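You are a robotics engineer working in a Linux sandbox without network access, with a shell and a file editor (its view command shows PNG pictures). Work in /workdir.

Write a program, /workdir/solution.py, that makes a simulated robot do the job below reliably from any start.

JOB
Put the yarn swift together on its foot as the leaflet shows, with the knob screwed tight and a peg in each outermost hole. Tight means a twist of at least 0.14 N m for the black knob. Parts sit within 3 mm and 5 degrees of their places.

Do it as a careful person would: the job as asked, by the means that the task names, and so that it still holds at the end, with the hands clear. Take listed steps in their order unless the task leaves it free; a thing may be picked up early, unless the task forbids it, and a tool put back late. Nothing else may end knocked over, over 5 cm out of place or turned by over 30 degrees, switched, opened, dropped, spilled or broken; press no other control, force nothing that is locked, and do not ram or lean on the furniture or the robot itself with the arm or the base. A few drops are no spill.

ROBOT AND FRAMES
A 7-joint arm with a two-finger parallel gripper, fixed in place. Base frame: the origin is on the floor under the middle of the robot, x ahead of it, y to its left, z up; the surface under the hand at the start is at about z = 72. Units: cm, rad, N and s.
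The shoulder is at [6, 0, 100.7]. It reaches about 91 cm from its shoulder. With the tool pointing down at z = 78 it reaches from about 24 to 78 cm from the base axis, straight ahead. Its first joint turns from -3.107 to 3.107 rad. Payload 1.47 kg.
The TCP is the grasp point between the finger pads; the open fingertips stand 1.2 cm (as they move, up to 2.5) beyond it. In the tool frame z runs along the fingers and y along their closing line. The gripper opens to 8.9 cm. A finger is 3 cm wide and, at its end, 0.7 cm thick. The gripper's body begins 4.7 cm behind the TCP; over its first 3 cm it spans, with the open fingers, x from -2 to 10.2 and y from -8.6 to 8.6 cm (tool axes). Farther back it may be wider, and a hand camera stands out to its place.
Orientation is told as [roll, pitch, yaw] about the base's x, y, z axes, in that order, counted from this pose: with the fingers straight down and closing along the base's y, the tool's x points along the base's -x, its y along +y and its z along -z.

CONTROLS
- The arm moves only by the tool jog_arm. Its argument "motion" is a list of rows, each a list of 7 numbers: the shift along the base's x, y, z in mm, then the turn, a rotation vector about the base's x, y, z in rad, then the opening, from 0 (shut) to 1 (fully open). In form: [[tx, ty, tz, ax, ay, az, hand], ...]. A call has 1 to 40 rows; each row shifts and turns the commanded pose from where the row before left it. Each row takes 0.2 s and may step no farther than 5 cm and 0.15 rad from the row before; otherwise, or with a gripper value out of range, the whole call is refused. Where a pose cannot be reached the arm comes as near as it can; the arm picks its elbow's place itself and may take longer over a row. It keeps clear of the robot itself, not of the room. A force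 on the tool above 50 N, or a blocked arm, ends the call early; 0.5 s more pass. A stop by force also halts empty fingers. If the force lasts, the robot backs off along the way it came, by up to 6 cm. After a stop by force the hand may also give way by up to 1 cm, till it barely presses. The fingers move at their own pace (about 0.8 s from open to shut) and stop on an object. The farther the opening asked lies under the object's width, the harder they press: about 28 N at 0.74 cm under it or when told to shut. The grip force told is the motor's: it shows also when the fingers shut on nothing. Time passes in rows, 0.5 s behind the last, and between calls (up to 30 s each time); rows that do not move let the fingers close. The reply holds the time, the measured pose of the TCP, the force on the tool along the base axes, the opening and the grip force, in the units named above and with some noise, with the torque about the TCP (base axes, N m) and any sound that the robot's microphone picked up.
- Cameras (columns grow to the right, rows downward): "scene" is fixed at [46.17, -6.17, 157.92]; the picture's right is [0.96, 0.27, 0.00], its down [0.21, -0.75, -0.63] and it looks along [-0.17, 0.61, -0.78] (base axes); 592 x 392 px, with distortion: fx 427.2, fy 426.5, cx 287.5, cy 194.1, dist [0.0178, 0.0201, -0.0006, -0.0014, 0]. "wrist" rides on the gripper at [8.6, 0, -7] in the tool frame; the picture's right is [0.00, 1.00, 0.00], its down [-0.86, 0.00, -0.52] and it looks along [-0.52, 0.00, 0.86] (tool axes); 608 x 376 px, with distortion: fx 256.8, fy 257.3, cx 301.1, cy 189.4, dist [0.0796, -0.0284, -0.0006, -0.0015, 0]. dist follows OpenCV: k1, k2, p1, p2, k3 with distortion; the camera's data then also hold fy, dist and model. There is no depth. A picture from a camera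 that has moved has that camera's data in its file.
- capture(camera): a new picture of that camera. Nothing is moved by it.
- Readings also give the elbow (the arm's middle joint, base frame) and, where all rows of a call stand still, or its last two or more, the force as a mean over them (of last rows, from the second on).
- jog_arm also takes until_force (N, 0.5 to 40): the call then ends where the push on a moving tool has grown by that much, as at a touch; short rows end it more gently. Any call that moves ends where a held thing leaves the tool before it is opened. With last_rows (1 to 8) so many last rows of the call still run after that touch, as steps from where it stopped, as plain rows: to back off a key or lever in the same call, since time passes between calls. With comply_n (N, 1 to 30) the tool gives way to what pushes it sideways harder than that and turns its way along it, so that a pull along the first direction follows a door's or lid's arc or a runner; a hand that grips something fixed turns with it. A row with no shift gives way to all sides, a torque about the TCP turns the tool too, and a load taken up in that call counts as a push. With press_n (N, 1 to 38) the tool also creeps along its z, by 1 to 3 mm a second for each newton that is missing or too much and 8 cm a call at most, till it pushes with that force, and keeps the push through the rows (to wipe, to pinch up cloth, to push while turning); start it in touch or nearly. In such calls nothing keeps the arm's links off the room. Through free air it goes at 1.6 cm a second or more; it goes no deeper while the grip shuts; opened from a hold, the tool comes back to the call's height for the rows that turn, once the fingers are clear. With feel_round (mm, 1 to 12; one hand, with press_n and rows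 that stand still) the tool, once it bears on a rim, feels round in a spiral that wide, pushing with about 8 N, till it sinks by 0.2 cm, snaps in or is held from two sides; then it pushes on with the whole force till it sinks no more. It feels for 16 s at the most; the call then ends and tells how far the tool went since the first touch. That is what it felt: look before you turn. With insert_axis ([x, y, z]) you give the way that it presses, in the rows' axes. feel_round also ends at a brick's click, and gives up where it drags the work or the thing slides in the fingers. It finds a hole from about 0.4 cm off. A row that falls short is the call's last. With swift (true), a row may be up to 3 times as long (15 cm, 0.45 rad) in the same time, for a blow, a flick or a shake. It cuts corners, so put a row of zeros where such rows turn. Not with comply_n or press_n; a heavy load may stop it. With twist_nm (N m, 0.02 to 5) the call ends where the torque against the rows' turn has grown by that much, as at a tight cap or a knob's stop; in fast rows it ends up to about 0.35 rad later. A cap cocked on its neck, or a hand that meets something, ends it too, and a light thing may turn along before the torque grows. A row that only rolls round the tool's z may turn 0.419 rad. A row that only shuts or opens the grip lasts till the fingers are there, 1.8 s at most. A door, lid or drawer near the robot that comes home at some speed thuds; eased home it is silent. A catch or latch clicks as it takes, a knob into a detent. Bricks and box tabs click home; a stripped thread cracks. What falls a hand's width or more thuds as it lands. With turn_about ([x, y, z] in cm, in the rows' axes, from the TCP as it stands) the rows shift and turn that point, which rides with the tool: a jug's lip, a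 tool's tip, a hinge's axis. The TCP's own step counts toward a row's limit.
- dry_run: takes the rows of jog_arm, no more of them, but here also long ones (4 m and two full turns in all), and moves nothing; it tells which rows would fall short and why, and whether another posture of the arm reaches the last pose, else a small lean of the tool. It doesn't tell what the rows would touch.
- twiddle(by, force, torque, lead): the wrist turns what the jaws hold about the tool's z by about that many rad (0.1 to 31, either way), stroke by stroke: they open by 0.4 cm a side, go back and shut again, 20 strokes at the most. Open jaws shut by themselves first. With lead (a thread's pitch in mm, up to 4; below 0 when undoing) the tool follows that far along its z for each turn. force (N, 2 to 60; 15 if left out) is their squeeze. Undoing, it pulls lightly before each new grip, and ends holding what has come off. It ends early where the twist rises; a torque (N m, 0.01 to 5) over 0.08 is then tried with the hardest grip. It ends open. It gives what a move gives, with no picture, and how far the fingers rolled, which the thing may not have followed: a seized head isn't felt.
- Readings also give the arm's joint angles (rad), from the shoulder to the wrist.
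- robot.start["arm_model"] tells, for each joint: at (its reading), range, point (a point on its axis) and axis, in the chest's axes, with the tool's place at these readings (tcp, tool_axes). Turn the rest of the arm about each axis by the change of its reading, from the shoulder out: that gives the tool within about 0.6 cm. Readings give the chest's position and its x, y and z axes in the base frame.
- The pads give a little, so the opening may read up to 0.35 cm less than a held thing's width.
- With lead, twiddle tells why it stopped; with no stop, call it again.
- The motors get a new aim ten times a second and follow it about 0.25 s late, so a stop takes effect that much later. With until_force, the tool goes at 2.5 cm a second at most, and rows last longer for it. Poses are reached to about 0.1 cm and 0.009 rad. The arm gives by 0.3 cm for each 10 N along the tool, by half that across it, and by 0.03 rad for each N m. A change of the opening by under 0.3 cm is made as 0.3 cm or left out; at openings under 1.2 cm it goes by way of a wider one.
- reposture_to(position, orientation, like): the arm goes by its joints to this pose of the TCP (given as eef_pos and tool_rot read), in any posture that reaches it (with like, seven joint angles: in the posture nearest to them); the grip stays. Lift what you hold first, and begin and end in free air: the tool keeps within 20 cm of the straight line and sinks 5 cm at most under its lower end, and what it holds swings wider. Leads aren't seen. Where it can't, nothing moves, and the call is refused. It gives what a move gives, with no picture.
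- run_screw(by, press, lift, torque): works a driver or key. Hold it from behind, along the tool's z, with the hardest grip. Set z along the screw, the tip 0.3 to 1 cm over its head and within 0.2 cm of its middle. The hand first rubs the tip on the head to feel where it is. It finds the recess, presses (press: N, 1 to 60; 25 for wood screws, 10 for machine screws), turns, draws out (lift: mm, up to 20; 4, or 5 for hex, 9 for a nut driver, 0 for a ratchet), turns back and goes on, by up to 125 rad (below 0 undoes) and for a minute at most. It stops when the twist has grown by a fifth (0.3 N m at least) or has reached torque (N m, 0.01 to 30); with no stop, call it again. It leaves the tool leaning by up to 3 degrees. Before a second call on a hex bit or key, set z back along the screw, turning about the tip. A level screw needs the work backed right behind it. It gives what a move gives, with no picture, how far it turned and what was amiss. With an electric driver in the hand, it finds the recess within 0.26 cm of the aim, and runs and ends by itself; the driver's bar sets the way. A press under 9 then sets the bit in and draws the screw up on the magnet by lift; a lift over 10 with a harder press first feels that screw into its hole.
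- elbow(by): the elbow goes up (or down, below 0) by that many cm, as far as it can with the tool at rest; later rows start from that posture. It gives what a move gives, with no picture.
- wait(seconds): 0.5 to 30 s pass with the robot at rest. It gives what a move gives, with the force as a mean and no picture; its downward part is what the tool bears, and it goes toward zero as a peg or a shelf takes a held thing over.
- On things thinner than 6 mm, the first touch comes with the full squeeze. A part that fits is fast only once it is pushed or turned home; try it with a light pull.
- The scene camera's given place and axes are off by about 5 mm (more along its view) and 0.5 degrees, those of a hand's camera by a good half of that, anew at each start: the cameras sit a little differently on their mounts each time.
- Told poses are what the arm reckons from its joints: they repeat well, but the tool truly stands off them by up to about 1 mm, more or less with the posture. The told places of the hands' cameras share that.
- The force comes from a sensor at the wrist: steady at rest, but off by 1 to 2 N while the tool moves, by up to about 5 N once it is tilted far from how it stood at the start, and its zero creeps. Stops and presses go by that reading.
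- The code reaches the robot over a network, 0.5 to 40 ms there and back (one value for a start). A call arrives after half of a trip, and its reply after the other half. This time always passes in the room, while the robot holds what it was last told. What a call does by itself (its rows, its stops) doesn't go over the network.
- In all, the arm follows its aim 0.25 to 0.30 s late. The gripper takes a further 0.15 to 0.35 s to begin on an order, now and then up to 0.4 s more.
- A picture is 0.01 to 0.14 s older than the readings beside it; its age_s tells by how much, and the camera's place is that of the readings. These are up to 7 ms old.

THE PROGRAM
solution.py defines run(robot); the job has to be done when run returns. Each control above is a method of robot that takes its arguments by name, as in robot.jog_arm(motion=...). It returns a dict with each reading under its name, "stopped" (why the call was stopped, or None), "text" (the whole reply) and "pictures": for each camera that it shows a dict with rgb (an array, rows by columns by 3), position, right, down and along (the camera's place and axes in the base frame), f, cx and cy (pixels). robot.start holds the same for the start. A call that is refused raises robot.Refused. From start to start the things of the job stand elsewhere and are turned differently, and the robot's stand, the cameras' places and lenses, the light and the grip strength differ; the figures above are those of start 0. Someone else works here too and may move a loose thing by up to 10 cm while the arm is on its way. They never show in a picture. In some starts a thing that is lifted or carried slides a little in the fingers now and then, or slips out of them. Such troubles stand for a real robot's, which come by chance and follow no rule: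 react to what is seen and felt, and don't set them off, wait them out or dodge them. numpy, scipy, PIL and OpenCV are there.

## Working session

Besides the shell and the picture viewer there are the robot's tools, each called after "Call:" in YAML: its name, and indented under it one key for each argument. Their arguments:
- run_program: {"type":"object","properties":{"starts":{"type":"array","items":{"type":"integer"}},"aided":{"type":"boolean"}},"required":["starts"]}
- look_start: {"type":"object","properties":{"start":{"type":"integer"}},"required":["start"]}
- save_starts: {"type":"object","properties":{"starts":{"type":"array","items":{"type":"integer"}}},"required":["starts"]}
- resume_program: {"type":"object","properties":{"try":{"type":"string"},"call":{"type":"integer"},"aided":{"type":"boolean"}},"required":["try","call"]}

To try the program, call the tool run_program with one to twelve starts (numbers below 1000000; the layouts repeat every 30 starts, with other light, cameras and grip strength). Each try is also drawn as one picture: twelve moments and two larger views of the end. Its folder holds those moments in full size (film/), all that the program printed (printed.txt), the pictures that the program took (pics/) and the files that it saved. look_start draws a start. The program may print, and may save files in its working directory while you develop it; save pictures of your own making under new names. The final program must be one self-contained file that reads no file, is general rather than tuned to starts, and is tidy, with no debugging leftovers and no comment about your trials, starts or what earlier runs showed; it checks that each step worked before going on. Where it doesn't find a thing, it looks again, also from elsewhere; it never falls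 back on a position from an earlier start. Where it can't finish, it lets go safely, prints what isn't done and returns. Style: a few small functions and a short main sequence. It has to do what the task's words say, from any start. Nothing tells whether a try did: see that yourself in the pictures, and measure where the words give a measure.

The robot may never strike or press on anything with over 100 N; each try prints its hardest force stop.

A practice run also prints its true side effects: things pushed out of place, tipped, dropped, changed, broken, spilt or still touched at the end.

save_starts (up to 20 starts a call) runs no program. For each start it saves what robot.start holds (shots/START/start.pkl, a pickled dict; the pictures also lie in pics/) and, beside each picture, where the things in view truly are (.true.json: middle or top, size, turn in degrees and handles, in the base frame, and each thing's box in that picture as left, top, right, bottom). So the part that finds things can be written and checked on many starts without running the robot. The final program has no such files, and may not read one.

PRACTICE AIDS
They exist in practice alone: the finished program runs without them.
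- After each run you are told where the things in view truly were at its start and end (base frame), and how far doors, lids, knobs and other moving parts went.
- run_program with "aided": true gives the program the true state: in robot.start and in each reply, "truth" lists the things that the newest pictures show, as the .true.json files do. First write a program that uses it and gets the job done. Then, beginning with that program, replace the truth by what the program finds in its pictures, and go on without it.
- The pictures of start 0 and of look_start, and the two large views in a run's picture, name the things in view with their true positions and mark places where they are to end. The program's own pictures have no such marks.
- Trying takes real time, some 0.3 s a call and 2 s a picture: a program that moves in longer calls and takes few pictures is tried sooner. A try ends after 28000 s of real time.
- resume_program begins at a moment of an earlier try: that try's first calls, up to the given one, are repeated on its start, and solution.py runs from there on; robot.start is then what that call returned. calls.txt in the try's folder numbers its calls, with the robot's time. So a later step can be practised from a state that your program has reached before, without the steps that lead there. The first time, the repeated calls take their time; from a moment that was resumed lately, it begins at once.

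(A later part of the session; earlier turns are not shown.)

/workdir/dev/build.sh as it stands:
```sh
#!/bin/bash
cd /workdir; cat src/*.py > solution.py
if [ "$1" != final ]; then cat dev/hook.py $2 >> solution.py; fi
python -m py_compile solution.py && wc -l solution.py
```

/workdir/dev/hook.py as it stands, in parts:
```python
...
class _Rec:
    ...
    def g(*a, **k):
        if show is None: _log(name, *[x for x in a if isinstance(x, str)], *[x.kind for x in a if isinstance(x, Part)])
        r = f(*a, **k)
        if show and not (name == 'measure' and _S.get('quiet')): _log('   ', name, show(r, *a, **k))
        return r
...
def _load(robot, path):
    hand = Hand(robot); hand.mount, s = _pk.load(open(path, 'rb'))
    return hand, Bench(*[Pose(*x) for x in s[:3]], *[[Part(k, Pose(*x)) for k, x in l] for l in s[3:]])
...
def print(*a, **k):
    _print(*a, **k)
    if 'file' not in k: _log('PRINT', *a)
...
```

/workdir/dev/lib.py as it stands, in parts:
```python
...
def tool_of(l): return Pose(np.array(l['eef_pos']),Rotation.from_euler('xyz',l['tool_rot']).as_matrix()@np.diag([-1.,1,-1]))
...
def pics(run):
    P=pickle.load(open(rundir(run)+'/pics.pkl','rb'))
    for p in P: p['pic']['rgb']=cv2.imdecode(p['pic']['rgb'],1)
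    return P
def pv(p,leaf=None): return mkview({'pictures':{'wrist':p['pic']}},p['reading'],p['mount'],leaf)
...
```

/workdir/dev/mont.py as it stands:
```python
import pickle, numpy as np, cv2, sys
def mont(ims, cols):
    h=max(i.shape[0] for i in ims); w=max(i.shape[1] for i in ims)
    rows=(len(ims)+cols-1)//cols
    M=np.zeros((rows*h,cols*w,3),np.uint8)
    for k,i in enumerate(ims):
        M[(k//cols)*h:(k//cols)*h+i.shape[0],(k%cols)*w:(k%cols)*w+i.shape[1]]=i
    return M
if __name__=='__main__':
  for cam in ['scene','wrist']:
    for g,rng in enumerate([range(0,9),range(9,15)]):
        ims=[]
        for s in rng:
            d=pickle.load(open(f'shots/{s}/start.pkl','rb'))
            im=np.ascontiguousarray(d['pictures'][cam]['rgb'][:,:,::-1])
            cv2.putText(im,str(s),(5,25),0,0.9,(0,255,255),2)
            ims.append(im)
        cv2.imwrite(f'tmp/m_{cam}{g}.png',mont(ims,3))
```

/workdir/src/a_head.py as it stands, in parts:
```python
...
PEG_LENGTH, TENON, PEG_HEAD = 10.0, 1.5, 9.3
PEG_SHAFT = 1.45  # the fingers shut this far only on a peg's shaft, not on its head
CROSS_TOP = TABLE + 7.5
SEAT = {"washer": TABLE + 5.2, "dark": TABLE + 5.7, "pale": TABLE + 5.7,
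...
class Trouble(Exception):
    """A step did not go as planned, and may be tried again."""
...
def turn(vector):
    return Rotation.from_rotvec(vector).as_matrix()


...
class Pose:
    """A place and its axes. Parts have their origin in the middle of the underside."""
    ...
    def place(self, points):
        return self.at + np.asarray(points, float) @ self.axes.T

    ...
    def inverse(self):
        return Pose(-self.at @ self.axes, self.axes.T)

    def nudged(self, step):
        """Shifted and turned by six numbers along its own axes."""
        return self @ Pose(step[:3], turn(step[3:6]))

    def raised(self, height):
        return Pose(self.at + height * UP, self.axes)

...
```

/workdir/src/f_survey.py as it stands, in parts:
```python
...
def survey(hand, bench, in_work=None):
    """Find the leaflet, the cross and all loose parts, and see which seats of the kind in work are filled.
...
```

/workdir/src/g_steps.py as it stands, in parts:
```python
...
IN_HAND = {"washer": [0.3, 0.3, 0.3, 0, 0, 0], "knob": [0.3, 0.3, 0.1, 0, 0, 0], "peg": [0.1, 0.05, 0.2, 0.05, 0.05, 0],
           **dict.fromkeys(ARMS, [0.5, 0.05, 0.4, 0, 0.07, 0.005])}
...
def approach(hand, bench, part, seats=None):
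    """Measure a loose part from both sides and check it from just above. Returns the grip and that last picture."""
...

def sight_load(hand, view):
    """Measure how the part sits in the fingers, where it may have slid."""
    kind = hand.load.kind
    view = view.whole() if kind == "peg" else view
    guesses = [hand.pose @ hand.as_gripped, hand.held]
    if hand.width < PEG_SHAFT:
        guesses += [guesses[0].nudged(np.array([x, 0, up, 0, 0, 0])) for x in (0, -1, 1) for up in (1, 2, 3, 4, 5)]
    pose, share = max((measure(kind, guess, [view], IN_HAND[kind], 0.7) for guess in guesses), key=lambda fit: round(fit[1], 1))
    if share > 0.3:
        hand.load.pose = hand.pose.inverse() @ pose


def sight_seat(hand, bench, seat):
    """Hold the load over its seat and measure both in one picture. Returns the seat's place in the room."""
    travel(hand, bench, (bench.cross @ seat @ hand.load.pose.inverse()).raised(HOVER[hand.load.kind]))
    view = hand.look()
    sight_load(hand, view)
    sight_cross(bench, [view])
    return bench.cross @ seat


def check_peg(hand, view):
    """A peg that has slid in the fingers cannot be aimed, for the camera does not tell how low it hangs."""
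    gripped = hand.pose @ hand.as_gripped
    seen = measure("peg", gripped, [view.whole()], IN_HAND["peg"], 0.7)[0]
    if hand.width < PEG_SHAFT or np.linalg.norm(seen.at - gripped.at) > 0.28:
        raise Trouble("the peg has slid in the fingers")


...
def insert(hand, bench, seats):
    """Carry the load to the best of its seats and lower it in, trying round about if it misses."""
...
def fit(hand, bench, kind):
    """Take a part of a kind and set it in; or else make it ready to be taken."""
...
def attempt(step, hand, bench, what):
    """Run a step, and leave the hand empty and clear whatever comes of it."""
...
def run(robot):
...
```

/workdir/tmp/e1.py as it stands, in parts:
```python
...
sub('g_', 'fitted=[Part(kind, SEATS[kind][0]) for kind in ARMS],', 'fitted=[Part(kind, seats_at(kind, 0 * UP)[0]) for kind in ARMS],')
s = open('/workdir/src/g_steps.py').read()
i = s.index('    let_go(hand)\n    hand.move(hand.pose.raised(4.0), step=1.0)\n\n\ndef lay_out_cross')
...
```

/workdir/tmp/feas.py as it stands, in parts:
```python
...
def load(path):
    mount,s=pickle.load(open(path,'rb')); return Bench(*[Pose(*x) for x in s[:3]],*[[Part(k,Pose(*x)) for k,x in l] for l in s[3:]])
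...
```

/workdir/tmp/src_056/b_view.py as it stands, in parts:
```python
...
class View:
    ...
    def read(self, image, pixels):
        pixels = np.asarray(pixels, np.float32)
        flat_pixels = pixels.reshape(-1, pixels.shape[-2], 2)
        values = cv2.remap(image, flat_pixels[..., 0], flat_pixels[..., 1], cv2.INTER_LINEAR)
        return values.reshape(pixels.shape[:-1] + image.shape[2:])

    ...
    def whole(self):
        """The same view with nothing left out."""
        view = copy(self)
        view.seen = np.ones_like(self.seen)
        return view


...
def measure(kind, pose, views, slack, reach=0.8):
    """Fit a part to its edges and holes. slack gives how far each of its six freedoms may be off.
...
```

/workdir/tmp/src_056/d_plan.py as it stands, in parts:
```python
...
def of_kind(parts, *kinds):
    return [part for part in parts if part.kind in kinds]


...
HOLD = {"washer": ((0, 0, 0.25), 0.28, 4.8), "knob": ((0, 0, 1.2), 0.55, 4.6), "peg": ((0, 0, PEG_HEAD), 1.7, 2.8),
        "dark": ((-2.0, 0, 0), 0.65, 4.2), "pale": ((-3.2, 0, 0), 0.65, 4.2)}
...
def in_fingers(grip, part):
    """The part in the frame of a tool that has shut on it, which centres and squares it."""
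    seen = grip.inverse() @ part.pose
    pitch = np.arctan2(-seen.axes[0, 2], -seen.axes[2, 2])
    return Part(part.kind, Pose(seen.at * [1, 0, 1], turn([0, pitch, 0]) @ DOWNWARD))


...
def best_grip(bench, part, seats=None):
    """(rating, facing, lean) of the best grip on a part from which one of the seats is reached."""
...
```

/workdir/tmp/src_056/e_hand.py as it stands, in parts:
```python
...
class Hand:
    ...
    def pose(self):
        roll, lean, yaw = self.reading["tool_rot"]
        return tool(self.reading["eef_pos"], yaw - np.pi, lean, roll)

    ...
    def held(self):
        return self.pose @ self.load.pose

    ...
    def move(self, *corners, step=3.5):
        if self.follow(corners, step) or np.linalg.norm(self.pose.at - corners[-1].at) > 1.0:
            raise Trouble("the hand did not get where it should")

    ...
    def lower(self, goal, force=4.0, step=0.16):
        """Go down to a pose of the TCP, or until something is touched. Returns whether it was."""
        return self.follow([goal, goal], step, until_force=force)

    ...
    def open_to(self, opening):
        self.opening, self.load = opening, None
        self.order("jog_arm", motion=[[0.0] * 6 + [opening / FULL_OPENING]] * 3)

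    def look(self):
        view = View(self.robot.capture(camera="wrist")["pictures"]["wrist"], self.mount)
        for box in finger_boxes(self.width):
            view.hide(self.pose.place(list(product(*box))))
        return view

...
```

Call:
resume_program:
  try: "057_start152"
  call: 180
  aided: true

```text
start 152: the program ran to its end; ended at 582 s after 14 calls; force stops 0; side effects: none; picture: runs/059_start152/film.png
truly, at the start (base frame, cm): brass washer middle [48.3, 31.1, 73.4], turned -51.0 degrees; dark swift arm middle [22.7, 63.1, 72.9], turned -48.0 degrees; pale swift arm middle [19.6, 71.3, 72.9], turned -47.0 degrees; swift peg middle [62.5, 40.3, 77.5], turned -51.0 degrees; swift peg middle [60.1, 43.2, 77.5], turned -51.0 degrees; swift peg middle [59.6, 37.9, 77.5], turned -51.0 degrees; swift peg middle [57.2, 40.8, 77.5], turned -51.0 degrees; black knob middle [38.1, 60.8, 73.0], turned 179.0 degrees
truly, at the end (base frame, cm): dark swift arm middle [37.8, 47.7, 78.6], turned -68.0 degrees; pale swift arm middle [37.9, 47.7, 78.6], turned 22.0 degrees; swift peg middle [62.5, 40.3, 77.5], turned -51.0 degrees; swift peg middle [60.1, 43.2, 77.5], turned -51.0 degrees; swift peg middle [31.7, 62.7, 83.0], turned -20.0 degrees; swift peg middle [57.2, 40.8, 77.5], turned -51.0 degrees; black knob middle [37.8, 47.7, 80.6], turned -138.0 degrees; peg board middle [51.7, 33.9, 73.0], turned -51.0 degrees; leaflet middle [60.0, 63.3, 85.3], turned -42.0 degrees; light switch rocker middle [74.6, 64.7, 119.3], turned to 7.0 degrees (shut -7.0, open 7.0)
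truly, parts that move: light switch rocker turns from -7 (shut) to 7 (open) degrees: 7 at the start, 7 to 7 on the way, 7 at the end
```

```bash
cd /workdir && grep -v 'views 3' runs/059_start152/log.txt | cut -c1-200
```

```text
  [1] pic 0 [42.92, 32.29, 92.13] [0.0, 0.002, -2.752]
    measure peg [42.94 32.26 82.06] ang -157.7 tilt 0.3 moved [ 0.02 -0.02  0.04] share 0.92 views 1 | err [ 0.01 -0.04  0.06] truetilt 0
put_down
  [3] pic 1 [56.27, 40.09, 86.57] [-0.002, 0.002, -2.449]
    measure peg [56.24 40.07 76.42] ang -140.3 tilt 0.1 moved [-0.01 -0.04 -0.04] share 0.89 views 1 | err [-0.05 -0.03  0.02] truetilt 0
    measure peg [56.24 40.07 76.42] ang -140.3 tilt 0.1 moved [-0.01 -0.04 -0.04] share 0.89 views 1 | err [-0.05 -0.03  0.02] truetilt 0
    centred_on_hole [57.17 40.83 72.5 ] shift [0. 0. 0.] True
  [6] jog_arm t=564.5 [57.17, 40.85, 82.63] F [0.0, -0.5, 0.0] w 1.63    
    let_go peg [57.14 40.84 72.48] F [0.0, -0.5, 0.0]
survey peg
  [10] pic 2 [20.05, 57.86, 105.94] [0.0, -0.003, -0.721]
  [12] pic 3 [36.83, 51.26, 106.07] [0.002, 0.117, -2.285]
  [14] pic 4 [49.26, 33.61, 106.0] [-0.005, 0.002, 2.429]
    find_cross [23.]
    is_seated False peg
    is_seated True peg
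    is_seated False peg
    is_seated False peg
    sight peg [60.1 43.2 72.5]  [-0.  0.  0.] ; [57.16 40.82 72.5 ]  [-0.04  0.02  0.  ] ; [62.5  40.25 72.5 ]  [-0.   -0.05  0.  ] ;
real 19 cpu 3 calls 14 pics 5
```

```bash
cd /workdir && cat > tmp/x.py <<'EOF'

def _run(robot):
    hand, bench = _load(robot, '/workdir/tmp/st.pkl')
    for low, side in ((3.0, 0.8), (2.0, -0.6)):
        keep = HOLD['peg']; HOLD['peg'] = ((0, 0, PEG_HEAD - low), 1.7, 2.8)
        peg = max(of_kind(bench.loose, 'peg'), key=lambda p: best_grip(bench, p)[0])
        grip = approach(hand, bench, peg)[0]
        hand.move(grip.raised(4.5).nudged(np.array([side, 0, 0, 0, 0, 0]))); hand.lower(grip.nudged(np.array([side, 0, 0, 0, 0, 0]))); hand.open_to(0.0)
        HOLD['peg'] = keep; bench.loose.remove(peg)
        hand.load = in_fingers(grip.raised(low), peg); hand.as_gripped = hand.load.pose; hand.taken_from = Pose(peg.pose.at, hand.held.axes)
        hand.move(hand.pose.raised(8))
        attempt(lambda h, b, w: check_peg(h, h.look()), hand, bench, None)
        survey(hand, bench, 'peg')
EOF
dev/build.sh dev tmp/x.py
```

```text
1468 solution.py
```

Call:
resume_program:
  try: "057_start152"
  call: 140
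  aided: true

```text
start 152: the program ran to its end; ended at 586 s after 53 calls; force stops 0; side effects: none; picture: runs/060_start152/film.png
truly, at the start (base frame, cm): brass washer middle [48.3, 31.1, 73.4], turned -51.0 degrees; dark swift arm middle [22.7, 63.1, 72.9], turned -48.0 degrees; pale swift arm middle [19.6, 71.3, 72.9], turned -47.0 degrees; swift peg middle [62.5, 40.3, 77.5], turned -51.0 degrees; swift peg middle [60.1, 43.2, 77.5], turned -51.0 degrees; swift peg middle [59.6, 37.9, 77.5], turned -51.0 degrees; swift peg middle [57.2, 40.8, 77.5], turned -51.0 degrees; black knob middle [38.1, 60.8, 73.0], turned 179.0 degrees
truly, at the end (base frame, cm): dark swift arm middle [37.8, 47.7, 78.6], turned -68.0 degrees; pale swift arm middle [37.9, 47.7, 78.6], turned 22.0 degrees; swift peg middle [62.5, 40.3, 77.5], turned -51.0 degrees; swift peg middle [60.1, 43.2, 77.5], turned -51.0 degrees; swift peg middle [59.5, 38.8, 79.0], turned -46.0 degrees; swift peg middle [57.3, 40.8, 77.5], turned -51.0 degrees; black knob middle [37.8, 47.7, 80.6], turned -138.0 degrees; peg board middle [51.7, 33.9, 73.0], turned -51.0 degrees; leaflet middle [60.0, 63.3, 85.3], turned -42.0 degrees; light switch rocker middle [74.6, 64.7, 119.3], turned to 7.0 degrees (shut -7.0, open 7.0)
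truly, parts that move: light switch rocker turns from -7 (shut) to 7 (open) degrees: 7 at the start, 7 to 7 on the way, 7 at the end
the peg has slid in the fingers; looking again
the peg has slid in the fingers; looking again
```

```bash
cd /workdir && grep -v 'views 3\|is_seated\|share 0.[0-6]\| pic ' runs/060_start152/log.txt | cut -c1-200
```

```text
    measure peg [57.14 40.82 72.5 ] ang 0.0 tilt 0.0 moved [-0.04  0.04  0.  ] share 0.80 views 2 | err [-0.06  0.02  0.  ] truetilt 0
    measure peg [57.16 40.81 72.5 ] ang 0.0 tilt 0.0 moved [ 0.02 -0.01  0.  ] share 0.93 views 1 | err [-0.04  0.01  0.  ] truetilt 0
  [8] jog_arm t=489.4 [57.86, 40.71, 79.57] F [0.4, -0.4, 0.0] w 2.81    
PRINT the peg has slid in the fingers; looking again
put_down
    measure peg [55.48 41.16 79.94] ang 169.7 tilt 2.7 moved [-0.51  0.11  0.43] share 0.74 views 1 | err [ 0.41 -0.06  0.44] truetilt 0
    measure peg [55.57 41.14 80.03] ang 169.7 tilt 2.9 moved [-0.43  0.09 -0.48] share 0.70 views 1 | err [ 0.52 -0.08  0.53] truetilt 0
    measure peg [55.19 41.2  79.44] ang 169.7 tilt 1.0 moved [ 0.18 -0.03 -0.08] share 0.77 views 1 | err [-0.19  0.03 -0.07] truetilt 0
    centred_on_hole [57.16 40.81 72.5 ] shift [ 0.03 -0.01  0.  ] False
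  [17] jog_arm t=506.0 [58.02, 40.7, 79.63] F [0.6, -0.5, -0.3] w 1.36    
    let_go peg [57.2  40.83 72.47] F [0.6, -0.5, -0.3]
survey peg
    find_cross [23.]
    sight peg [57.25 40.75 72.5 ]  [-0.05 -0.05  0.  ] ; [60.09 43.19 72.5 ]  [-0.01 -0.11  0.  ] ; [59.6  37.73 72.5 ]  [-0.   -0.07  0.  ] ; [62.55 40.24 72.5 ]  [ 0.05 -0.06  0.  ] ;
    measure peg [59.6  37.76 72.5 ] ang 0.0 tilt 0.0 moved [-0.    0.03  0.  ] share 0.86 views 2 | err [-0.   -0.04  0.  ] truetilt 0
    measure peg [59.6  37.78 72.5 ] ang 0.0 tilt 0.0 moved [0.01 0.02 0.  ] share 0.97 views 1 | err [ 0.   -0.02  0.  ] truetilt 0
  [33] jog_arm t=548.7 [59.62, 37.08, 80.39] F [0.3, -0.6, -0.1] w 2.75    
PRINT the peg has slid in the fingers; looking again
put_down
    centred_on_hole [59.55 37.85 72.5 ] shift [-0.05  0.09  0.  ] False
  [45] jog_arm t=569.1 [59.54, 37.84, 82.53] F [0.5, -0.6, -0.1] w 1.72    
    let_go peg [59.57 37.86 72.54] F [0.5, -0.6, -0.1]
survey peg
    find_cross [23.]
    sight peg [57.26 40.76 72.5 ]  [-0.04 -0.04  0.  ] ; [59.48 38.76 72.5 ]  [-0.02 -0.04 -1.5 ] ; [60.08 43.17 72.5 ]  [-0.02 -0.03  0.  ] ; [62.53 40.24 72.5 ]  [ 0.03 -0.06  0.  ] ;
real 84 cpu 11 calls 53 pics 16
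```

```bash
cd /workdir && cat > tmp/pf.py <<'EOF'
import sys; sys.path.insert(0,'dev')
from lib import *
from multiprocessing import Pool
cv2.setNumThreads(1)
def work(run):
    P=pickle.load(open(run+'/pics.pkl','rb')); out=[]; prev=None; k=0
    for i,p in enumerate(P):
        if not(p['load'] and p['load'][0]=='peg'): k=0; continue
        k+=1
        if k==1: ag=Pose(*p['load'][1:])
        if k>2: continue
        p['pic']['rgb']=cv2.imdecode(p['pic']['rgb'],1); v=pv(p).whole(); g=tool_of(p['reading'])@ag
        T=[t for t in p['truth'] if t['name']=='swift peg']; c=g.place([0,0,5]); T=min(T,key=lambda t:np.linalg.norm(c-t['centre']))
        r0,s0=measure('peg',g,[v],IN_HAND['peg'],0.7)
        F=[measure('peg',g.nudged(np.array([x,0,up,0,0,0])),[v],IN_HAND['peg'],0.7) for x in (0,-1,1) for up in (1,2,3,4,5)]
        r1,s1=max(F,key=lambda f:f[1])
        out.append((run[5:],i,np.linalg.norm(c-T['centre']),s0,np.linalg.norm(r0.at-g.at),s1,np.linalg.norm(r1.at-g.at),np.linalg.norm(r1.place([0,0,5])-T['centre'])))
    return out
if __name__=='__main__':
    R=sum(Pool(6).map(work,sorted(glob.glob('runs/05[137]_*')+glob.glob('runs/046_*')+glob.glob('runs/060_*'))),[])
    pickle.dump(R,open('tmp/pf.pkl','wb'))
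    A=np.array([r[2:] for r in R]); good=A[:,0]<0.25
    print(len(A),good.sum(),'share0 of good',np.percentile(A[good,1],[0,1,5,50]),'fan-share0',np.percentile((A[:,3]-A[:,1])[good],[50,95,99,100]))
    far=good&(A[:,4]>0.28); print('far fan - share0',np.sort((A[:,3]-A[:,1])[far])[-8:])
    for r in R:
        if r[2]>0.25: print(r[0],r[1],np.round(r[2:],2))
EOF
nproc; time python tmp/pf.py
```

```text
2
368 339 share0 of good [0.71 0.82 0.88 0.97] fan-share0 [-0.18 -0.01  0.02  0.06]
far fan - share0 [0.   0.   0.01 0.01 0.03 0.04 0.06 0.06]
046_start30 40 [0.38 0.98 0.67 0.96 0.77 0.25]
046_start30 41 [0.38 0.97 0.67 0.85 1.38 1.23]
046_start30 48 [0.3  0.96 0.63 0.82 1.35 1.18]
046_start30 49 [0.68 0.93 1.01 0.94 1.16 0.23]
046_start62 60 [0.32 0.94 0.66 0.91 0.75 0.31]
046_start62 61 [0.35 0.65 0.57 0.52 1.37 1.25]
051_start94 76 [0.36 0.99 0.62 0.85 1.16 1.04]
051_start94 77 [0.33 0.81 0.67 0.69 1.22 1.08]
053_start130 46 [0.47 0.96 0.6  0.95 0.72 0.17]
053_start130 47 [0.4  0.98 0.65 0.97 0.76 0.13]
053_start130 54 [0.47 0.93 0.57 0.9  0.69 0.2 ]
053_start130 55 [0.38 0.93 0.59 0.92 0.7  0.2 ]
053_start130 62 [0.32 0.91 0.48 0.8  1.14 1.12]
053_start130 63 [0.26 0.94 0.51 0.8  1.15 1.13]
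053_start131 64 [0.27 0.99 0.62 0.82 1.07 1.04]
053_start131 65 [0.37 0.95 0.55 0.93 0.69 0.21]
053_start134 61 [0.34 0.83 0.47 0.76 0.91 0.8 ]
057_start150 46 [0.41 0.96 0.64 0.95 0.72 0.19]
057_start150 47 [0.4  0.9  0.59 0.81 0.9  0.47]
057_start152 56 [4.66 0.68 0.16 0.96 4.78 0.27]
057_start152 57 [4.62 0.62 0.13 0.95 4.75 0.21]
057_start155 41 [0.26 0.96 0.33 0.93 0.62 0.42]
057_start155 69 [0.47 0.75 0.69 0.69 2.53 2.17]
057_start160 46 [0.33 0.95 0.48 0.91 0.58 0.32]
057_start160 47 [0.36 0.94 0.46 0.83 1.22 1.17]
060_start152 3 [3.11 0.36 0.11 0.77 3.02 0.17]
060_start152 4 [3.07 0.33 0.1  0.77 3.03 0.2 ]
060_start152 11 [2.36 0.62 0.35 0.89 1.83 0.64]
060_start152 12 [2.35 0.59 0.39 0.9  2.68 0.39]
real	6m9.801s
user	12m2.962s
sys	0m1.104s
```

```bash
cd /workdir && python - <<'EOF'
p='src/g_steps.py'; s=open(p).read()
a=s.index('def sight_load'); b=s.index('def sight_seat')
s=s[:a]+'''def sight_load(hand, view):
    """Measure how the part sits in the fingers, where it may have slid."""
    kind = hand.load.kind
    fits = [measure(kind, guess, [view], IN_HAND[kind], 0.7) for guess in (hand.pose @ hand.as_gripped, hand.held)]
    pose, share = max(fits, key=lambda fit: round(fit[1], 1))
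    if share > 0.3:
        hand.load.pose = hand.pose.inverse() @ pose


def held_peg(hand, view):
    """Where the peg in the fingers is. If it does not fit the picture near its grip, it may have slid far up."""
    gripped, views = hand.pose @ hand.as_gripped, [view.whole()]
    pose, share = measure("peg", gripped, views, IN_HAND["peg"], 0.7)
    far = [measure("peg", gripped.nudged([x, 0, up, 0, 0, 0]), views, IN_HAND["peg"], 0.7)
           for x in (-1, 0, 1) for up in range(1, 6) if share < 0.8]
    return max([(pose, share + 0.15)] + far, key=lambda fit: fit[1])[0]


'''+s[b:]
a=s.index('    gripped = hand.pose @ hand.as_gripped\n    seen = measure'); b=s.index('        raise Trouble("the peg has slid')
s=s[:a]+'''    if np.linalg.norm(held_peg(hand, view).at - hand.pose.place(hand.as_gripped.at)) > 0.28:
'''+s[b:]
old='''        sight_load(hand, view)
        spot = centred'''
assert old in s
s=s.replace(old,'''        hand.load.pose = hand.pose.inverse() @ held_peg(hand, view)
        spot = centred''')
open(p,'w').write(s)
p='src/a_head.py'; s=open(p).read()
s=s.replace("PEG_SHAFT = 1.45  # the fingers shut this far only on a peg's shaft, not on its head\n",'')
s=s.replace("return self @ Pose(step[:3], turn(step[3:6]))","return self @ Pose(np.array(step[:3], float), turn(step[3:6]))")
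open(p,'w').write(s)
import re,glob
for p in glob.glob('src/*.py'):
    s=open(p).read(); s2=re.sub(r'nudged\(np\.array\((\[[^\]]*\])\)\)',r'nudged(\1)',s)
    if s2!=s: open(p,'w').write(s2); print(p)
EOF
grep -n "nudged(" src/*.py | cut -c1-170; dev/build.sh dev tmp/x.py
```

```text
src/g_steps.py
src/e_hand.py
src/a_head.py:101:    def nudged(self, step):
src/b_view.py:13:        self.camera = self.told.nudged(mount)
src/b_view.py:231:        return (pose @ pivot).nudged(x * scale) @ pivot.inverse()
src/b_view.py:255:        moved = arm.nudged(np.array([shift, 0, 0, 0, sag / HOLES[-1], swing / HOLES[-1]]))
src/b_view.py:272:        return {kind: pose.nudged(step * slide) for (kind, pose), step in zip(arms.items(), x[6:].reshape(-1, 6))}
src/b_view.py:280:            found = np.concatenate([misfit(v, poses[k], m, v.told.nudged(x[:6])) for v, k, m in marks])
src/b_view.py:286:            view.camera = view.told.nudged(guess[:6])
src/e_hand.py:79:        held = all(self.follow([rest.nudged([0, side, 0, 0, 0, 0])] * 2, 0.1, until_force=2.5) for side in (0.4, -0.4))
src/g_steps.py:23:    views = [look_from(hand, bench, above.nudged([0, side, 0, 0, 0, 0])) for side in (-7, 7)]
src/g_steps.py:65:    ways = [[edge.nudged([0, 0, 0.2 * roll, 0, roll, 0]) @ grip for roll in np.linspace(0, 0.8, 5)] for grip in grips]
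src/g_steps.py:74:    hand.move(hand.pose.nudged([0, 0, -3.0, 0, 0, 0]), step=0.3)
src/g_steps.py:90:    far = [measure("peg", gripped.nudged([x, 0, up, 0, 0, 0]), views, IN_HAND["peg"], 0.7)
1471 solution.py
```

Call:
resume_program:
  try: "057_start152"
  call: 140
  aided: true

```text
start 152: the program ran to its end; ended at 586 s after 52 calls; force stops 0; side effects: none; picture: runs/061_start152/film.png
truly, at the start (base frame, cm): brass washer middle [48.3, 31.1, 73.4], turned -51.0 degrees; dark swift arm middle [22.7, 63.1, 72.9], turned -48.0 degrees; pale swift arm middle [19.6, 71.3, 72.9], turned -47.0 degrees; swift peg middle [62.5, 40.3, 77.5], turned -51.0 degrees; swift peg middle [60.1, 43.2, 77.5], turned -51.0 degrees; swift peg middle [59.6, 37.9, 77.5], turned -51.0 degrees; swift peg middle [57.2, 40.8, 77.5], turned -51.0 degrees; black knob middle [38.1, 60.8, 73.0], turned 179.0 degrees
truly, at the end (base frame, cm): dark swift arm middle [37.8, 47.7, 78.6], turned -68.0 degrees; pale swift arm middle [37.9, 47.7, 78.6], turned 22.0 degrees; swift peg middle [62.6, 40.3, 77.5], turned -51.0 degrees; swift peg middle [60.2, 43.2, 77.5], turned -53.0 degrees; swift peg middle [59.7, 37.7, 77.5], turned -49.0 degrees; swift peg middle [57.4, 40.8, 77.5], turned -53.0 degrees; black knob middle [37.8, 47.7, 80.6], turned -138.0 degrees; peg board middle [51.8, 33.9, 73.0], turned -51.0 degrees; leaflet middle [60.0, 63.3, 85.3], turned -42.0 degrees; light switch rocker middle [74.6, 64.7, 119.3], turned to 7.0 degrees (shut -7.0, open 7.0)
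truly, parts that move: light switch rocker turns from -7 (shut) to 7 (open) degrees: 7 at the start, 7 to 7 on the way, 7 at the end
the peg has slid in the fingers; looking again
the peg has slid in the fingers; looking again
```

```bash
cd /workdir && grep -v 'views 3\|is_seated\|share 0.[0-6]\| pic ' runs/061_start152/log.txt | cut -c1-200 | tail -16
```

```text
    measure peg [59.69 37.6  80.22] ang -89.9 tilt 2.2 moved [-0.04  0.44 -0.27] share 0.86 views 1 | err [-0.01 -0.39 -0.38] truetilt 0
    measure peg [59.71 37.25 79.46] ang -89.9 tilt 6.3 moved [-0.03  1.09 -0.03] share 0.70 views 1 | err [ 0.01 -1.1  -1.17] truetilt 0
PRINT the peg has slid in the fingers; looking again
put_down
    measure peg [59.58 37.23 78.8 ] ang -89.9 tilt 1.6 moved [-0.08 -0.33  0.35] share 0.90 views 1 | err [-0.09  0.17  0.3 ] truetilt 0
    measure peg [59.57 37.32 78.94] ang -89.9 tilt 2.0 moved [-0.09 -0.25 -0.51] share 0.85 views 1 | err [-0.09  0.29  0.44] truetilt 0
    measure peg [59.6  36.84 77.96] ang -89.9 tilt 2.1 moved [-0.07  0.28  0.51] share 0.75 views 1 | err [-0.11 -0.55 -0.54] truetilt 0
    measure peg [59.59 36.96 78.17] ang -89.9 tilt 1.9 moved [-0.08  0.39 -0.29] share 0.86 views 1 | err [-0.1  -0.4  -0.34] truetilt 0
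    centred_on_hole [59.62 37.82 72.5 ] shift [-0.06  0.08  0.  ] False
  [43] jog_arm t=568.1 [59.68, 36.89, 80.51] F [0.0, -0.9, 0.5] w 1.72 stopped in row 15: TOUCH   
  [44] jog_arm t=569.3 [59.66, 36.92, 80.51] F [0.1, -0.4, 0.2] w 1.72 stopped in row 3: TOUCH   
    let_go peg [59.65 37.87 72.78] F [0.1, -0.4, 0.2]
survey peg
    find_cross [23.]
    sight peg [57.37 40.75 72.5 ]  [-0.03 -0.05  0.  ] ; [60.17 43.19 72.5 ]  [-0.03 -0.01  0.  ] ; [59.65 37.68 72.5 ]  [-0.05 -0.02  0.  ] ; [62.62 40.21 72.5 ]  [ 0.02 -0.09  0.  ] ;
real 89 cpu 13 calls 52 pics 16
```

```bash
cd /workdir && sed -i 's/moved = arm.nudged(np.array(\[shift, 0, 0, 0, sag \/ HOLES\[-1\], swing \/ HOLES\[-1\]\]))/moved = arm.nudged([shift, 0, 0, 0, sag \/ HOLES[-1], swing \/ HOLES[-1]])/' src/b_view.py; dev/build.sh dev
```

```text
1458 solution.py
```

Call:
run_program:
  starts: [162,163,164,156,180,181,182,183,184,185,187,188]
  aided: true

```text
start 162: the program ran to its end; ended at 683 s after 241 calls; force stops 0; side effects: none; picture: runs/062_start162/film.png
truly, at the start (base frame, cm): brass washer middle [44.4, 31.4, 73.4], turned -56.0 degrees; dark swift arm middle [27.9, 68.3, 72.9], turned -46.0 degrees; pale swift arm middle [29.6, 80.0, 72.9], turned 130.0 degrees; swift peg middle [59.5, 39.2, 77.5], turned -56.0 degrees; swift peg middle [57.4, 42.3, 77.5], turned -56.0 degrees; swift peg middle [56.4, 37.1, 77.5], turned -56.0 degrees; swift peg middle [54.2, 40.2, 77.5], turned -56.0 degrees; black knob middle [49.0, 34.4, 73.4], turned 39.0 degrees
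truly, at the end (base frame, cm): dark swift arm middle [37.8, 47.8, 78.6], turned 8.0 degrees; pale swift arm middle [37.8, 47.8, 78.6], turned 97.0 degrees; swift peg middle [53.9, 49.8, 83.0], turned 2.0 degrees; swift peg middle [21.8, 45.8, 83.0], turned -69.0 degrees; swift peg middle [35.7, 63.8, 83.0], turned -97.0 degrees; swift peg middle [39.9, 31.7, 83.0], turned -88.0 degrees; black knob middle [37.8, 47.7, 80.6], turned 69.0 degrees; peg board middle [48.3, 33.6, 73.0], turned -55.0 degrees; leaflet middle [59.5, 60.6, 85.3], turned -46.0 degrees; light switch rocker middle [74.6, 64.7, 119.3], turned to 7.0 degrees (shut -7.0, open 7.0)
truly, parts that move: light switch rocker turns from -7 (shut) to 7 (open) degrees: 7 at the start, 7 to 7 on the way, 7 at the end
The swift is put together.

start 163: the program ran to its end; ended at 719 s after 260 calls; force stops 0; side effects: none; picture: runs/062_start163/film.png
truly, at the start (base frame, cm): brass washer middle [42.1, 16.8, 73.4], turned -39.0 degrees; dark swift arm middle [24.7, 46.8, 72.9], turned -46.0 degrees; pale swift arm middle [23.4, 57.6, 72.9], turned 148.0 degrees; swift peg middle [54.3, 28.7, 77.5], turned -39.0 degrees; swift peg middle [51.3, 31.1, 77.5], turned -39.0 degrees; swift peg middle [51.9, 25.7, 77.5], turned -39.0 degrees; swift peg middle [48.9, 28.1, 77.5], turned -39.0 degrees; black knob middle [37.3, 45.7, 73.0], turned -128.0 degrees; peg board middle [45.0, 20.3, 73.0], turned -39.0 degrees; leaflet middle [61.0, 47.7, 85.3], turned -46.0 degrees
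truly, at the end (base frame, cm): dark swift arm middle [37.8, 33.6, 78.6], turned 30.0 degrees; pale swift arm middle [37.8, 33.6, 78.6], turned 120.0 degrees; swift peg middle [29.7, 47.7, 83.0], turned 11.0 degrees; swift peg middle [45.9, 19.6, 83.0], turned -39.0 degrees; swift peg middle [23.8, 25.5, 83.0], turned 53.0 degrees; swift peg middle [51.9, 41.7, 83.0], turned 72.0 degrees; black knob middle [37.8, 33.6, 80.6], turned -116.0 degrees; peg board middle [45.0, 20.3, 73.0], turned -39.0 degrees; leaflet middle [61.0, 47.7, 85.3], turned -46.0 degrees
The swift is put together.

start 164: the program ran to its end; ended at 686 s after 252 calls; force stops 0; side effects: none; picture: runs/062_start164/film.png
truly, at the start (base frame, cm): brass washer middle [58.3, 22.7, 73.4], turned -49.0 degrees; dark swift arm middle [36.1, 54.1, 72.9], turned -48.0 degrees; pale swift arm middle [33.0, 63.0, 72.9], turned -38.0 degrees; swift peg middle [72.4, 32.2, 77.5], turned -49.0 degrees; swift peg middle [69.9, 35.1, 77.5], turned -49.0 degrees; swift peg middle [69.5, 29.8, 77.5], turned -49.0 degrees; swift peg middle [67.0, 32.7, 77.5], turned -49.0 degrees; black knob middle [48.4, 27.3, 73.0], turned -102.0 degrees; peg board middle [61.7, 25.6, 73.0], turned -49.0 degrees
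truly, at the end (base frame, cm): dark swift arm middle [48.5, 37.1, 78.6], turned -52.0 degrees; pale swift arm middle [48.5, 37.1, 78.6], turned 38.0 degrees; swift peg middle [58.4, 24.3, 83.0], turned -42.0 degrees; swift peg middle [38.6, 50.0, 83.0], turned 28.0 degrees; swift peg middle [61.3, 47.1, 83.0], turned 27.0 degrees; swift peg middle [35.7, 27.3, 83.0], turned 48.0 degrees; black knob middle [48.4, 37.1, 80.6], turned -135.0 degrees; peg board middle [61.7, 25.6, 73.0], turned -49.0 degrees; leaflet middle [71.9, 52.2, 85.3], turned -45.0 degrees
The swift is put together.

start 156: the program ran to its end; ended at 651 s after 222 calls; force stops 0; side effects: none; picture: runs/062_start156/film.png
truly, at the start (base frame, cm): brass washer middle [47.7, 22.3, 73.4], turned -36.0 degrees; dark swift arm middle [25.3, 56.4, 72.9], turned -45.0 degrees; pale swift arm middle [23.8, 64.3, 72.9], turned -42.0 degrees; swift peg middle [59.2, 34.9, 77.5], turned -36.0 degrees; swift peg middle [56.1, 37.1, 77.5], turned -36.0 degrees; swift peg middle [56.9, 31.8, 77.5], turned -36.0 degrees; swift peg middle [53.9, 34.0, 77.5], turned -36.0 degrees; black knob middle [39.5, 31.2, 73.0], turned -159.0 degrees; peg board middle [50.3, 26.0, 73.0], turned -36.0 degrees
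truly, at the end (base frame, cm): dark swift arm middle [37.8, 40.7, 78.6], turned 45.0 degrees; pale swift arm middle [37.8, 40.7, 78.6], turned -45.0 degrees; swift peg middle [59.2, 34.9, 77.5], turned -36.0 degrees; swift peg middle [56.1, 37.1, 77.5], turned -36.0 degrees; swift peg middle [37.2, 33.5, 72.9], turned -113.0 degrees; swift peg middle [49.3, 52.3, 83.0], turned 89.0 degrees; black knob middle [37.8, 40.7, 80.6], turned 177.0 degrees; peg board middle [50.3, 26.0, 73.0], turned -36.0 degrees; leaflet middle [60.3, 56.5, 85.3], turned -42.0 degrees
a part slipped out of the fingers; looking again
Not done: peg (not found: peg)

start 180: the program ran to its end; ended at 714 s after 257 calls; force stops 0; side effects: none; picture: runs/062_start180/film.png
truly, at the start (base frame, cm): brass washer middle [39.5, 27.6, 73.4], turned -49.0 degrees; dark swift arm middle [20.6, 54.2, 72.9], turned -18.0 degrees; pale swift arm middle [19.4, 80.5, 72.9], turned -40.0 degrees; swift peg middle [53.5, 37.2, 77.5], turned -49.0 degrees; swift peg middle [51.0, 40.1, 77.5], turned -49.0 degrees; swift peg middle [50.6, 34.7, 77.5], turned -49.0 degrees; swift peg middle [48.1, 37.6, 77.5], turned -49.0 degrees; black knob middle [24.1, 33.7, 73.0], turned 82.0 degrees; peg board middle [42.9, 30.5, 73.0], turned -49.0 degrees; leaflet middle [53.8, 63.0, 85.3], turned -43.0 degrees
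truly, at the end (base frame, cm): dark swift arm middle [30.7, 47.7, 78.6], turned 15.0 degrees; pale swift arm middle [30.8, 47.7, 78.6], turned -75.0 degrees; swift peg middle [15.1, 43.6, 83.0], turned 85.0 degrees; swift peg middle [46.4, 51.9, 83.0], turned 16.0 degrees; swift peg middle [26.6, 63.4, 83.0], turned -123.0 degrees; swift peg middle [34.8, 32.1, 83.0], turned -74.0 degrees; black knob middle [30.8, 47.7, 80.6], turned 57.0 degrees; peg board middle [42.9, 30.5, 73.0], turned -49.0 degrees; leaflet middle [53.8, 63.0, 85.3], turned -43.0 degrees; light switch rocker middle [67.6, 64.7, 119.3], turned to 7.0 degrees (shut -7.0, open 7.0)
truly, parts that move: light switch rocker turns from -7 (shut) to 7 (open) degrees: 7 at the start, 7 to 7 on the way, 7 at the end
The swift is put together.

start 181: the program ran to its end; ended at 808 s after 297 calls; force stops 0; side effects: none; picture: runs/062_start181/film.png
truly, at the start (base frame, cm): brass washer middle [50.3, 30.5, 73.4], turned -45.0 degrees; dark swift arm middle [28.9, 68.6, 72.9], turned -46.0 degrees; pale swift arm middle [27.6, 78.0, 72.9], turned -47.0 degrees; swift peg middle [63.6, 41.1, 77.5], turned -45.0 degrees; swift peg middle [60.9, 43.8, 77.5], turned -45.0 degrees; swift peg middle [60.9, 38.4, 77.5], turned -45.0 degrees; swift peg middle [58.2, 41.1, 77.5], turned -45.0 degrees; black knob middle [45.2, 42.7, 73.0], turned 135.0 degrees
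truly, at the end (base frame, cm): dark swift arm middle [41.3, 51.3, 78.6], turned 15.0 degrees; pale swift arm middle [41.4, 51.3, 78.6], turned -75.0 degrees; swift peg middle [57.1, 55.4, 83.0], turned -19.0 degrees; swift peg middle [25.7, 47.2, 83.0], turned 91.0 degrees; swift peg middle [45.5, 35.6, 83.0], turned -61.0 degrees; swift peg middle [37.2, 67.0, 83.0], turned -59.0 degrees; black knob middle [41.4, 51.3, 80.6], turned 90.0 degrees; peg board middle [53.4, 33.7, 73.0], turned -45.0 degrees; leaflet middle [64.4, 67.2, 85.3], turned -45.0 degrees
the peg has slid in the fingers; looking again
The swift is put together.

start 182: the program ran to its end; ended at 876 s after 317 calls; force stops 0; side effects: none; picture: runs/062_start182/film.png
truly, at the start (base frame, cm): brass washer middle [48.3, 31.1, 73.4], turned -51.0 degrees; dark swift arm middle [22.7, 63.1, 72.9], turned -48.0 degrees; pale swift arm middle [19.6, 71.3, 72.9], turned -47.0 degrees; swift peg middle [62.5, 40.3, 77.5], turned -51.0 degrees; swift peg middle [60.1, 43.2, 77.5], turned -51.0 degrees; swift peg middle [59.6, 37.9, 77.5], turned -51.0 degrees; swift peg middle [57.2, 40.8, 77.5], turned -51.0 degrees; black knob middle [38.1, 60.8, 73.0], turned 179.0 degrees; peg board middle [51.7, 33.9, 73.0], turned -51.0 degrees
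truly, at the end (base frame, cm): dark swift arm middle [37.8, 47.7, 78.6], turned 22.0 degrees; pale swift arm middle [37.8, 47.8, 78.6], turned -68.0 degrees; swift peg middle [22.8, 41.8, 83.0], turned 102.0 degrees; swift peg middle [52.9, 53.8, 83.0], turned 1.0 degrees; swift peg middle [31.9, 62.8, 83.0], turned -20.0 degrees; swift peg middle [43.8, 32.7, 83.0], turned -70.0 degrees; black knob middle [37.8, 47.7, 80.6], turned -137.0 degrees; peg board middle [51.7, 33.9, 73.0], turned -51.0 degrees; leaflet middle [60.0, 63.3, 85.3], turned -42.0 degrees
a part slipped out of the fingers; looking again
the peg has slid in the fingers; looking again
the peg has slid in the fingers; looking again
The swift is put together.

start 183: the program ran to its end; ended at 733 s after 267 calls; force stops 0; side effects: none; picture: runs/062_start183/film.png
truly, at the start (base frame, cm): brass washer middle [56.1, 21.0, 73.4], turned -35.0 degrees; dark swift arm middle [41.2, 59.3, 72.9], turned -46.0 degrees; pale swift arm middle [30.3, 60.2, 72.9], turned -45.0 degrees; swift peg middle [67.5, 33.6, 77.5], turned -35.0 degrees; swift peg middle [64.4, 35.9, 77.5], turned -35.0 degrees; swift peg middle [65.3, 30.6, 77.5], turned -35.0 degrees; swift peg middle [62.2, 32.8, 77.5], turned -35.0 degrees; black knob middle [33.6, 36.2, 73.0], turned -106.0 degrees; peg board middle [58.7, 24.7, 73.0], turned -35.0 degrees
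truly, at the end (base frame, cm): dark swift arm middle [48.4, 37.2, 78.6], turned 30.0 degrees; pale swift arm middle [48.5, 37.2, 78.6], turned -60.0 degrees; swift peg middle [62.6, 45.3, 83.0], turned 6.0 degrees; swift peg middle [34.4, 29.1, 83.0], turned 107.0 degrees; swift peg middle [40.2, 51.2, 83.0], turned -15.0 degrees; swift peg middle [56.7, 23.2, 83.0], turned -47.0 degrees; black knob middle [48.4, 37.1, 80.6], turned -164.0 degrees; peg board middle [58.7, 24.7, 73.0], turned -35.0 degrees; leaflet middle [72.1, 52.7, 85.3], turned -45.0 degrees
a part slipped out of the fingers; looking again
The swift is put together.

start 184: the program ran to its end; ended at 766 s after 296 calls; force stops 0; side effects: none; picture: runs/062_start184/film.png
truly, at the start (base frame, cm): brass washer middle [42.9, 26.5, 73.4], turned -28.0 degrees; dark swift arm middle [27.5, 59.5, 72.9], turned -47.0 degrees; pale swift arm middle [21.4, 64.9, 72.9], turned -46.0 degrees; swift peg middle [52.4, 40.6, 77.5], turned -28.0 degrees; swift peg middle [49.1, 42.4, 77.5], turned -28.0 degrees; swift peg middle [50.7, 37.2, 77.5], turned -28.0 degrees; swift peg middle [47.3, 39.0, 77.5], turned -28.0 degrees; black knob middle [21.5, 33.9, 73.0], turned 177.0 degrees; peg board middle [45.0, 30.5, 73.0], turned -28.0 degrees
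truly, at the end (base frame, cm): dark swift arm middle [37.8, 40.7, 78.6], turned -44.0 degrees; pale swift arm middle [37.9, 40.7, 78.6], turned 46.0 degrees; swift peg middle [26.2, 52.0, 83.0], turned 28.0 degrees; swift peg middle [49.5, 29.5, 83.0], turned -21.0 degrees; swift peg middle [49.2, 52.3, 83.0], turned 0.0 degrees; swift peg middle [26.5, 29.1, 83.0], turned 57.0 degrees; black knob middle [37.8, 40.7, 80.6], turned 130.0 degrees; peg board middle [45.0, 30.5, 73.0], turned -28.0 degrees; leaflet middle [60.0, 56.5, 85.3], turned -42.0 degrees
The swift is put together.

start 185: the program ran to its end; ended at 712 s after 264 calls; force stops 0; side effects: none; picture: runs/062_start185/film.png
truly, at the start (base frame, cm): brass washer middle [50.0, 30.3, 73.4], turned -52.0 degrees; dark swift arm middle [30.5, 63.8, 72.9], turned -48.0 degrees; pale swift arm middle [29.6, 73.3, 72.9], turned -46.0 degrees; swift peg middle [64.4, 39.3, 77.5], turned -52.0 degrees; swift peg middle [62.1, 42.3, 77.5], turned -52.0 degrees; swift peg middle [61.5, 36.9, 77.5], turned -52.0 degrees; swift peg middle [59.1, 39.9, 77.5], turned -52.0 degrees; black knob middle [29.7, 52.1, 73.0], turned -130.0 degrees
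truly, at the end (base frame, cm): dark swift arm middle [44.8, 47.7, 78.6], turned 7.0 degrees; pale swift arm middle [44.9, 47.8, 78.6], turned -83.0 degrees; swift peg middle [61.0, 49.7, 83.0], turned -4.0 degrees; swift peg middle [28.8, 45.8, 83.0], turned 74.0 degrees; swift peg middle [42.9, 63.8, 83.0], turned -145.0 degrees; swift peg middle [46.9, 31.7, 83.0], turned -86.0 degrees; black knob middle [44.9, 47.7, 80.6], turned -162.0 degrees; peg board middle [53.5, 33.1, 73.0], turned -52.0 degrees; leaflet middle [67.8, 63.5, 85.3], turned -45.0 degrees
The swift is put together.

start 187: the program ran to its end; ended at 732 s after 261 calls; force stops 0; side effects: none; picture: runs/062_start187/film.png
truly, at the start (base frame, cm): brass washer middle [39.5, 20.6, 73.4], turned -54.0 degrees; dark swift arm middle [23.5, 54.1, 72.9], turned -47.0 degrees; pale swift arm middle [16.8, 62.4, 72.9], turned -47.0 degrees; swift peg middle [54.3, 29.0, 77.5], turned -54.0 degrees; swift peg middle [52.1, 32.1, 77.5], turned -54.0 degrees; swift peg middle [51.2, 26.7, 77.5], turned -54.0 degrees; swift peg middle [49.0, 29.8, 77.5], turned -54.0 degrees; black knob middle [21.3, 35.2, 73.0], turned 165.0 degrees; peg board middle [43.1, 23.3, 73.0], turned -54.0 degrees
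truly, at the end (base frame, cm): dark swift arm middle [34.3, 37.2, 78.6], turned 37.0 degrees; pale swift arm middle [34.2, 37.1, 78.6], turned -52.0 degrees; swift peg middle [47.1, 47.0, 83.0], turned 83.0 degrees; swift peg middle [21.4, 27.2, 83.0], turned 32.0 degrees; swift peg middle [24.4, 50.0, 83.0], turned 25.0 degrees; swift peg middle [44.1, 24.3, 83.0], turned -45.0 degrees; black knob middle [34.3, 37.1, 80.6], turned 117.0 degrees; peg board middle [43.1, 23.3, 73.0], turned -54.0 degrees; leaflet middle [57.3, 52.9, 85.3], turned -46.0 degrees
The swift is put together.

start 188: the program ran to its end; ended at 698 s after 249 calls; force stops 0; side effects: none; picture: runs/062_start188/film.png
truly, at the start (base frame, cm): brass washer middle [50.9, 26.5, 73.4], turned -47.0 degrees; dark swift arm middle [32.3, 43.2, 72.9], turned -156.0 degrees; pale swift arm middle [22.2, 63.7, 72.9], turned -44.0 degrees; swift peg middle [64.5, 36.7, 77.5], turned -47.0 degrees; swift peg middle [61.9, 39.5, 77.5], turned -47.0 degrees; swift peg middle [61.7, 34.1, 77.5], turned -47.0 degrees; swift peg middle [59.1, 36.9, 77.5], turned -47.0 degrees; black knob middle [46.3, 18.4, 73.4], turned -5.0 degrees
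truly, at the end (base frame, cm): dark swift arm middle [41.4, 44.2, 78.6], turned 23.0 degrees; pale swift arm middle [41.4, 44.3, 78.6], turned -67.0 degrees; swift peg middle [26.5, 38.0, 83.0], turned 97.0 degrees; swift peg middle [56.4, 50.6, 83.0], turned 7.0 degrees; swift peg middle [35.1, 59.2, 83.0], turned -23.0 degrees; swift peg middle [47.6, 29.3, 83.0], turned -55.0 degrees; black knob middle [41.4, 44.2, 80.6], turned 28.0 degrees; peg board middle [54.2, 29.6, 73.0], turned -47.0 degrees; leaflet middle [62.4, 59.7, 85.3], turned -48.0 degrees; light switch rocker middle [78.2, 61.2, 119.3], turned to 7.0 degrees (shut -7.0, open 7.0)
truly, parts that move: light switch rocker turns from -7 (shut) to 7 (open) degrees: 7 at the start, 7 to 7 on the way, 7 at the end
The swift is put together.
```

```bash
cd /workdir; sed -n '/STATE peg/,$p' runs/062_start156/log.txt | grep -v 'measure foot\|measure cross\|find_cross\|is_seated\|views 3' | cut -c1-200 | sed -n '28,52p'; python - <<'EOF'
import pickle, cv2, numpy as np
P=pickle.load(open('/workdir/runs/062_start156/pics.pkl','rb'))
g=lambda p: cv2.imdecode(p['pic']['rgb'],1)[::-1,::-1,::-1]
cv2.imwrite('/workdir/tmp/a.png', np.vstack([np.hstack([g(P[-12]),g(P[-11])]), np.hstack([g(P[-10]),g(P[-1])])]))
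EOF
```

```text
    let_go peg [49.16 52.3  78.2 ] F [-0.3, -0.2, 0.2]
survey peg
  [183] pic 45 [20.21, 51.23, 106.01] [-0.003, 0.0, -0.738]
  [185] pic 46 [36.74, 44.22, 105.99] [-0.003, 0.118, -2.314]
  [187] pic 47 [48.96, 26.29, 106.07] [0.005, -0.001, 2.403]
    sight peg [55.96 37.12 72.5 ]  [-0.14  0.02  0.  ] ; [59.02 34.91 72.5 ]  [-0.18  0.01  0.  ] ; [56.78 31.82 72.5 ]  [-0.12  0.02  0.  ] ;
pick peg
  [189] pic 48 [52.26, 37.23, 92.55] [0.0, 0.002, -2.44]
  [191] pic 49 [61.3, 26.52, 92.62] [-0.001, 0.0, -2.442]
    measure peg [56.85 31.9  72.5 ] ang 0.0 tilt 0.0 moved [0.07 0.08 0.  ] share 0.99 views 2 | err [-0.05  0.1   0.  ] truetilt 0
  [193] pic 50 [56.86, 31.9, 87.09] [-0.001, 0.0, -2.442]
    measure peg [56.89 31.88 72.5 ] ang 0.0 tilt 0.0 moved [ 0.04 -0.02  0.  ] share 0.82 views 1 | err [-0.01  0.08  0.  ] truetilt 0
  [194] jog_arm t=579.9 [56.87, 31.88, 82.61] F [0.3, 0.0, 0.0] w 2.76    
insert
  [197] jog_arm t=587.5 [27.21, 28.33, 92.21] F [0.1, -0.2, 0.1] w 0.0 stopped in row 20: the held thing left the tool   
PRINT a part slipped out of the fingers; looking again
survey peg
  [200] pic 51 [20.22, 51.28, 106.01] [-0.002, 0.002, -0.742]
  [202] pic 52 [36.79, 44.14, 106.0] [0.004, 0.119, -2.309]
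  [204] pic 53 [48.98, 26.31, 105.99] [0.0, -0.002, 2.402]
    sight peg [56.   37.11 72.5 ]  [-0.1   0.01  0.  ] ; [59.04 34.88 72.5 ]  [-0.16 -0.02  0.  ] ;
  [206] pic 54 [16.58, 54.76, 105.99] [-0.004, -0.004, -0.738]
  [208] pic 55 [33.11, 47.59, 106.02] [0.002, 0.124, -2.312]
  [210] pic 56 [45.26, 29.66, 105.97] [0.0, 0.0, 2.405]
    sight peg [55.98 37.11 72.5 ]  [-0.12  0.01  0.  ] ; [59.02 34.88 72.5 ]  [-0.18 -0.02  0.  ] ;
```

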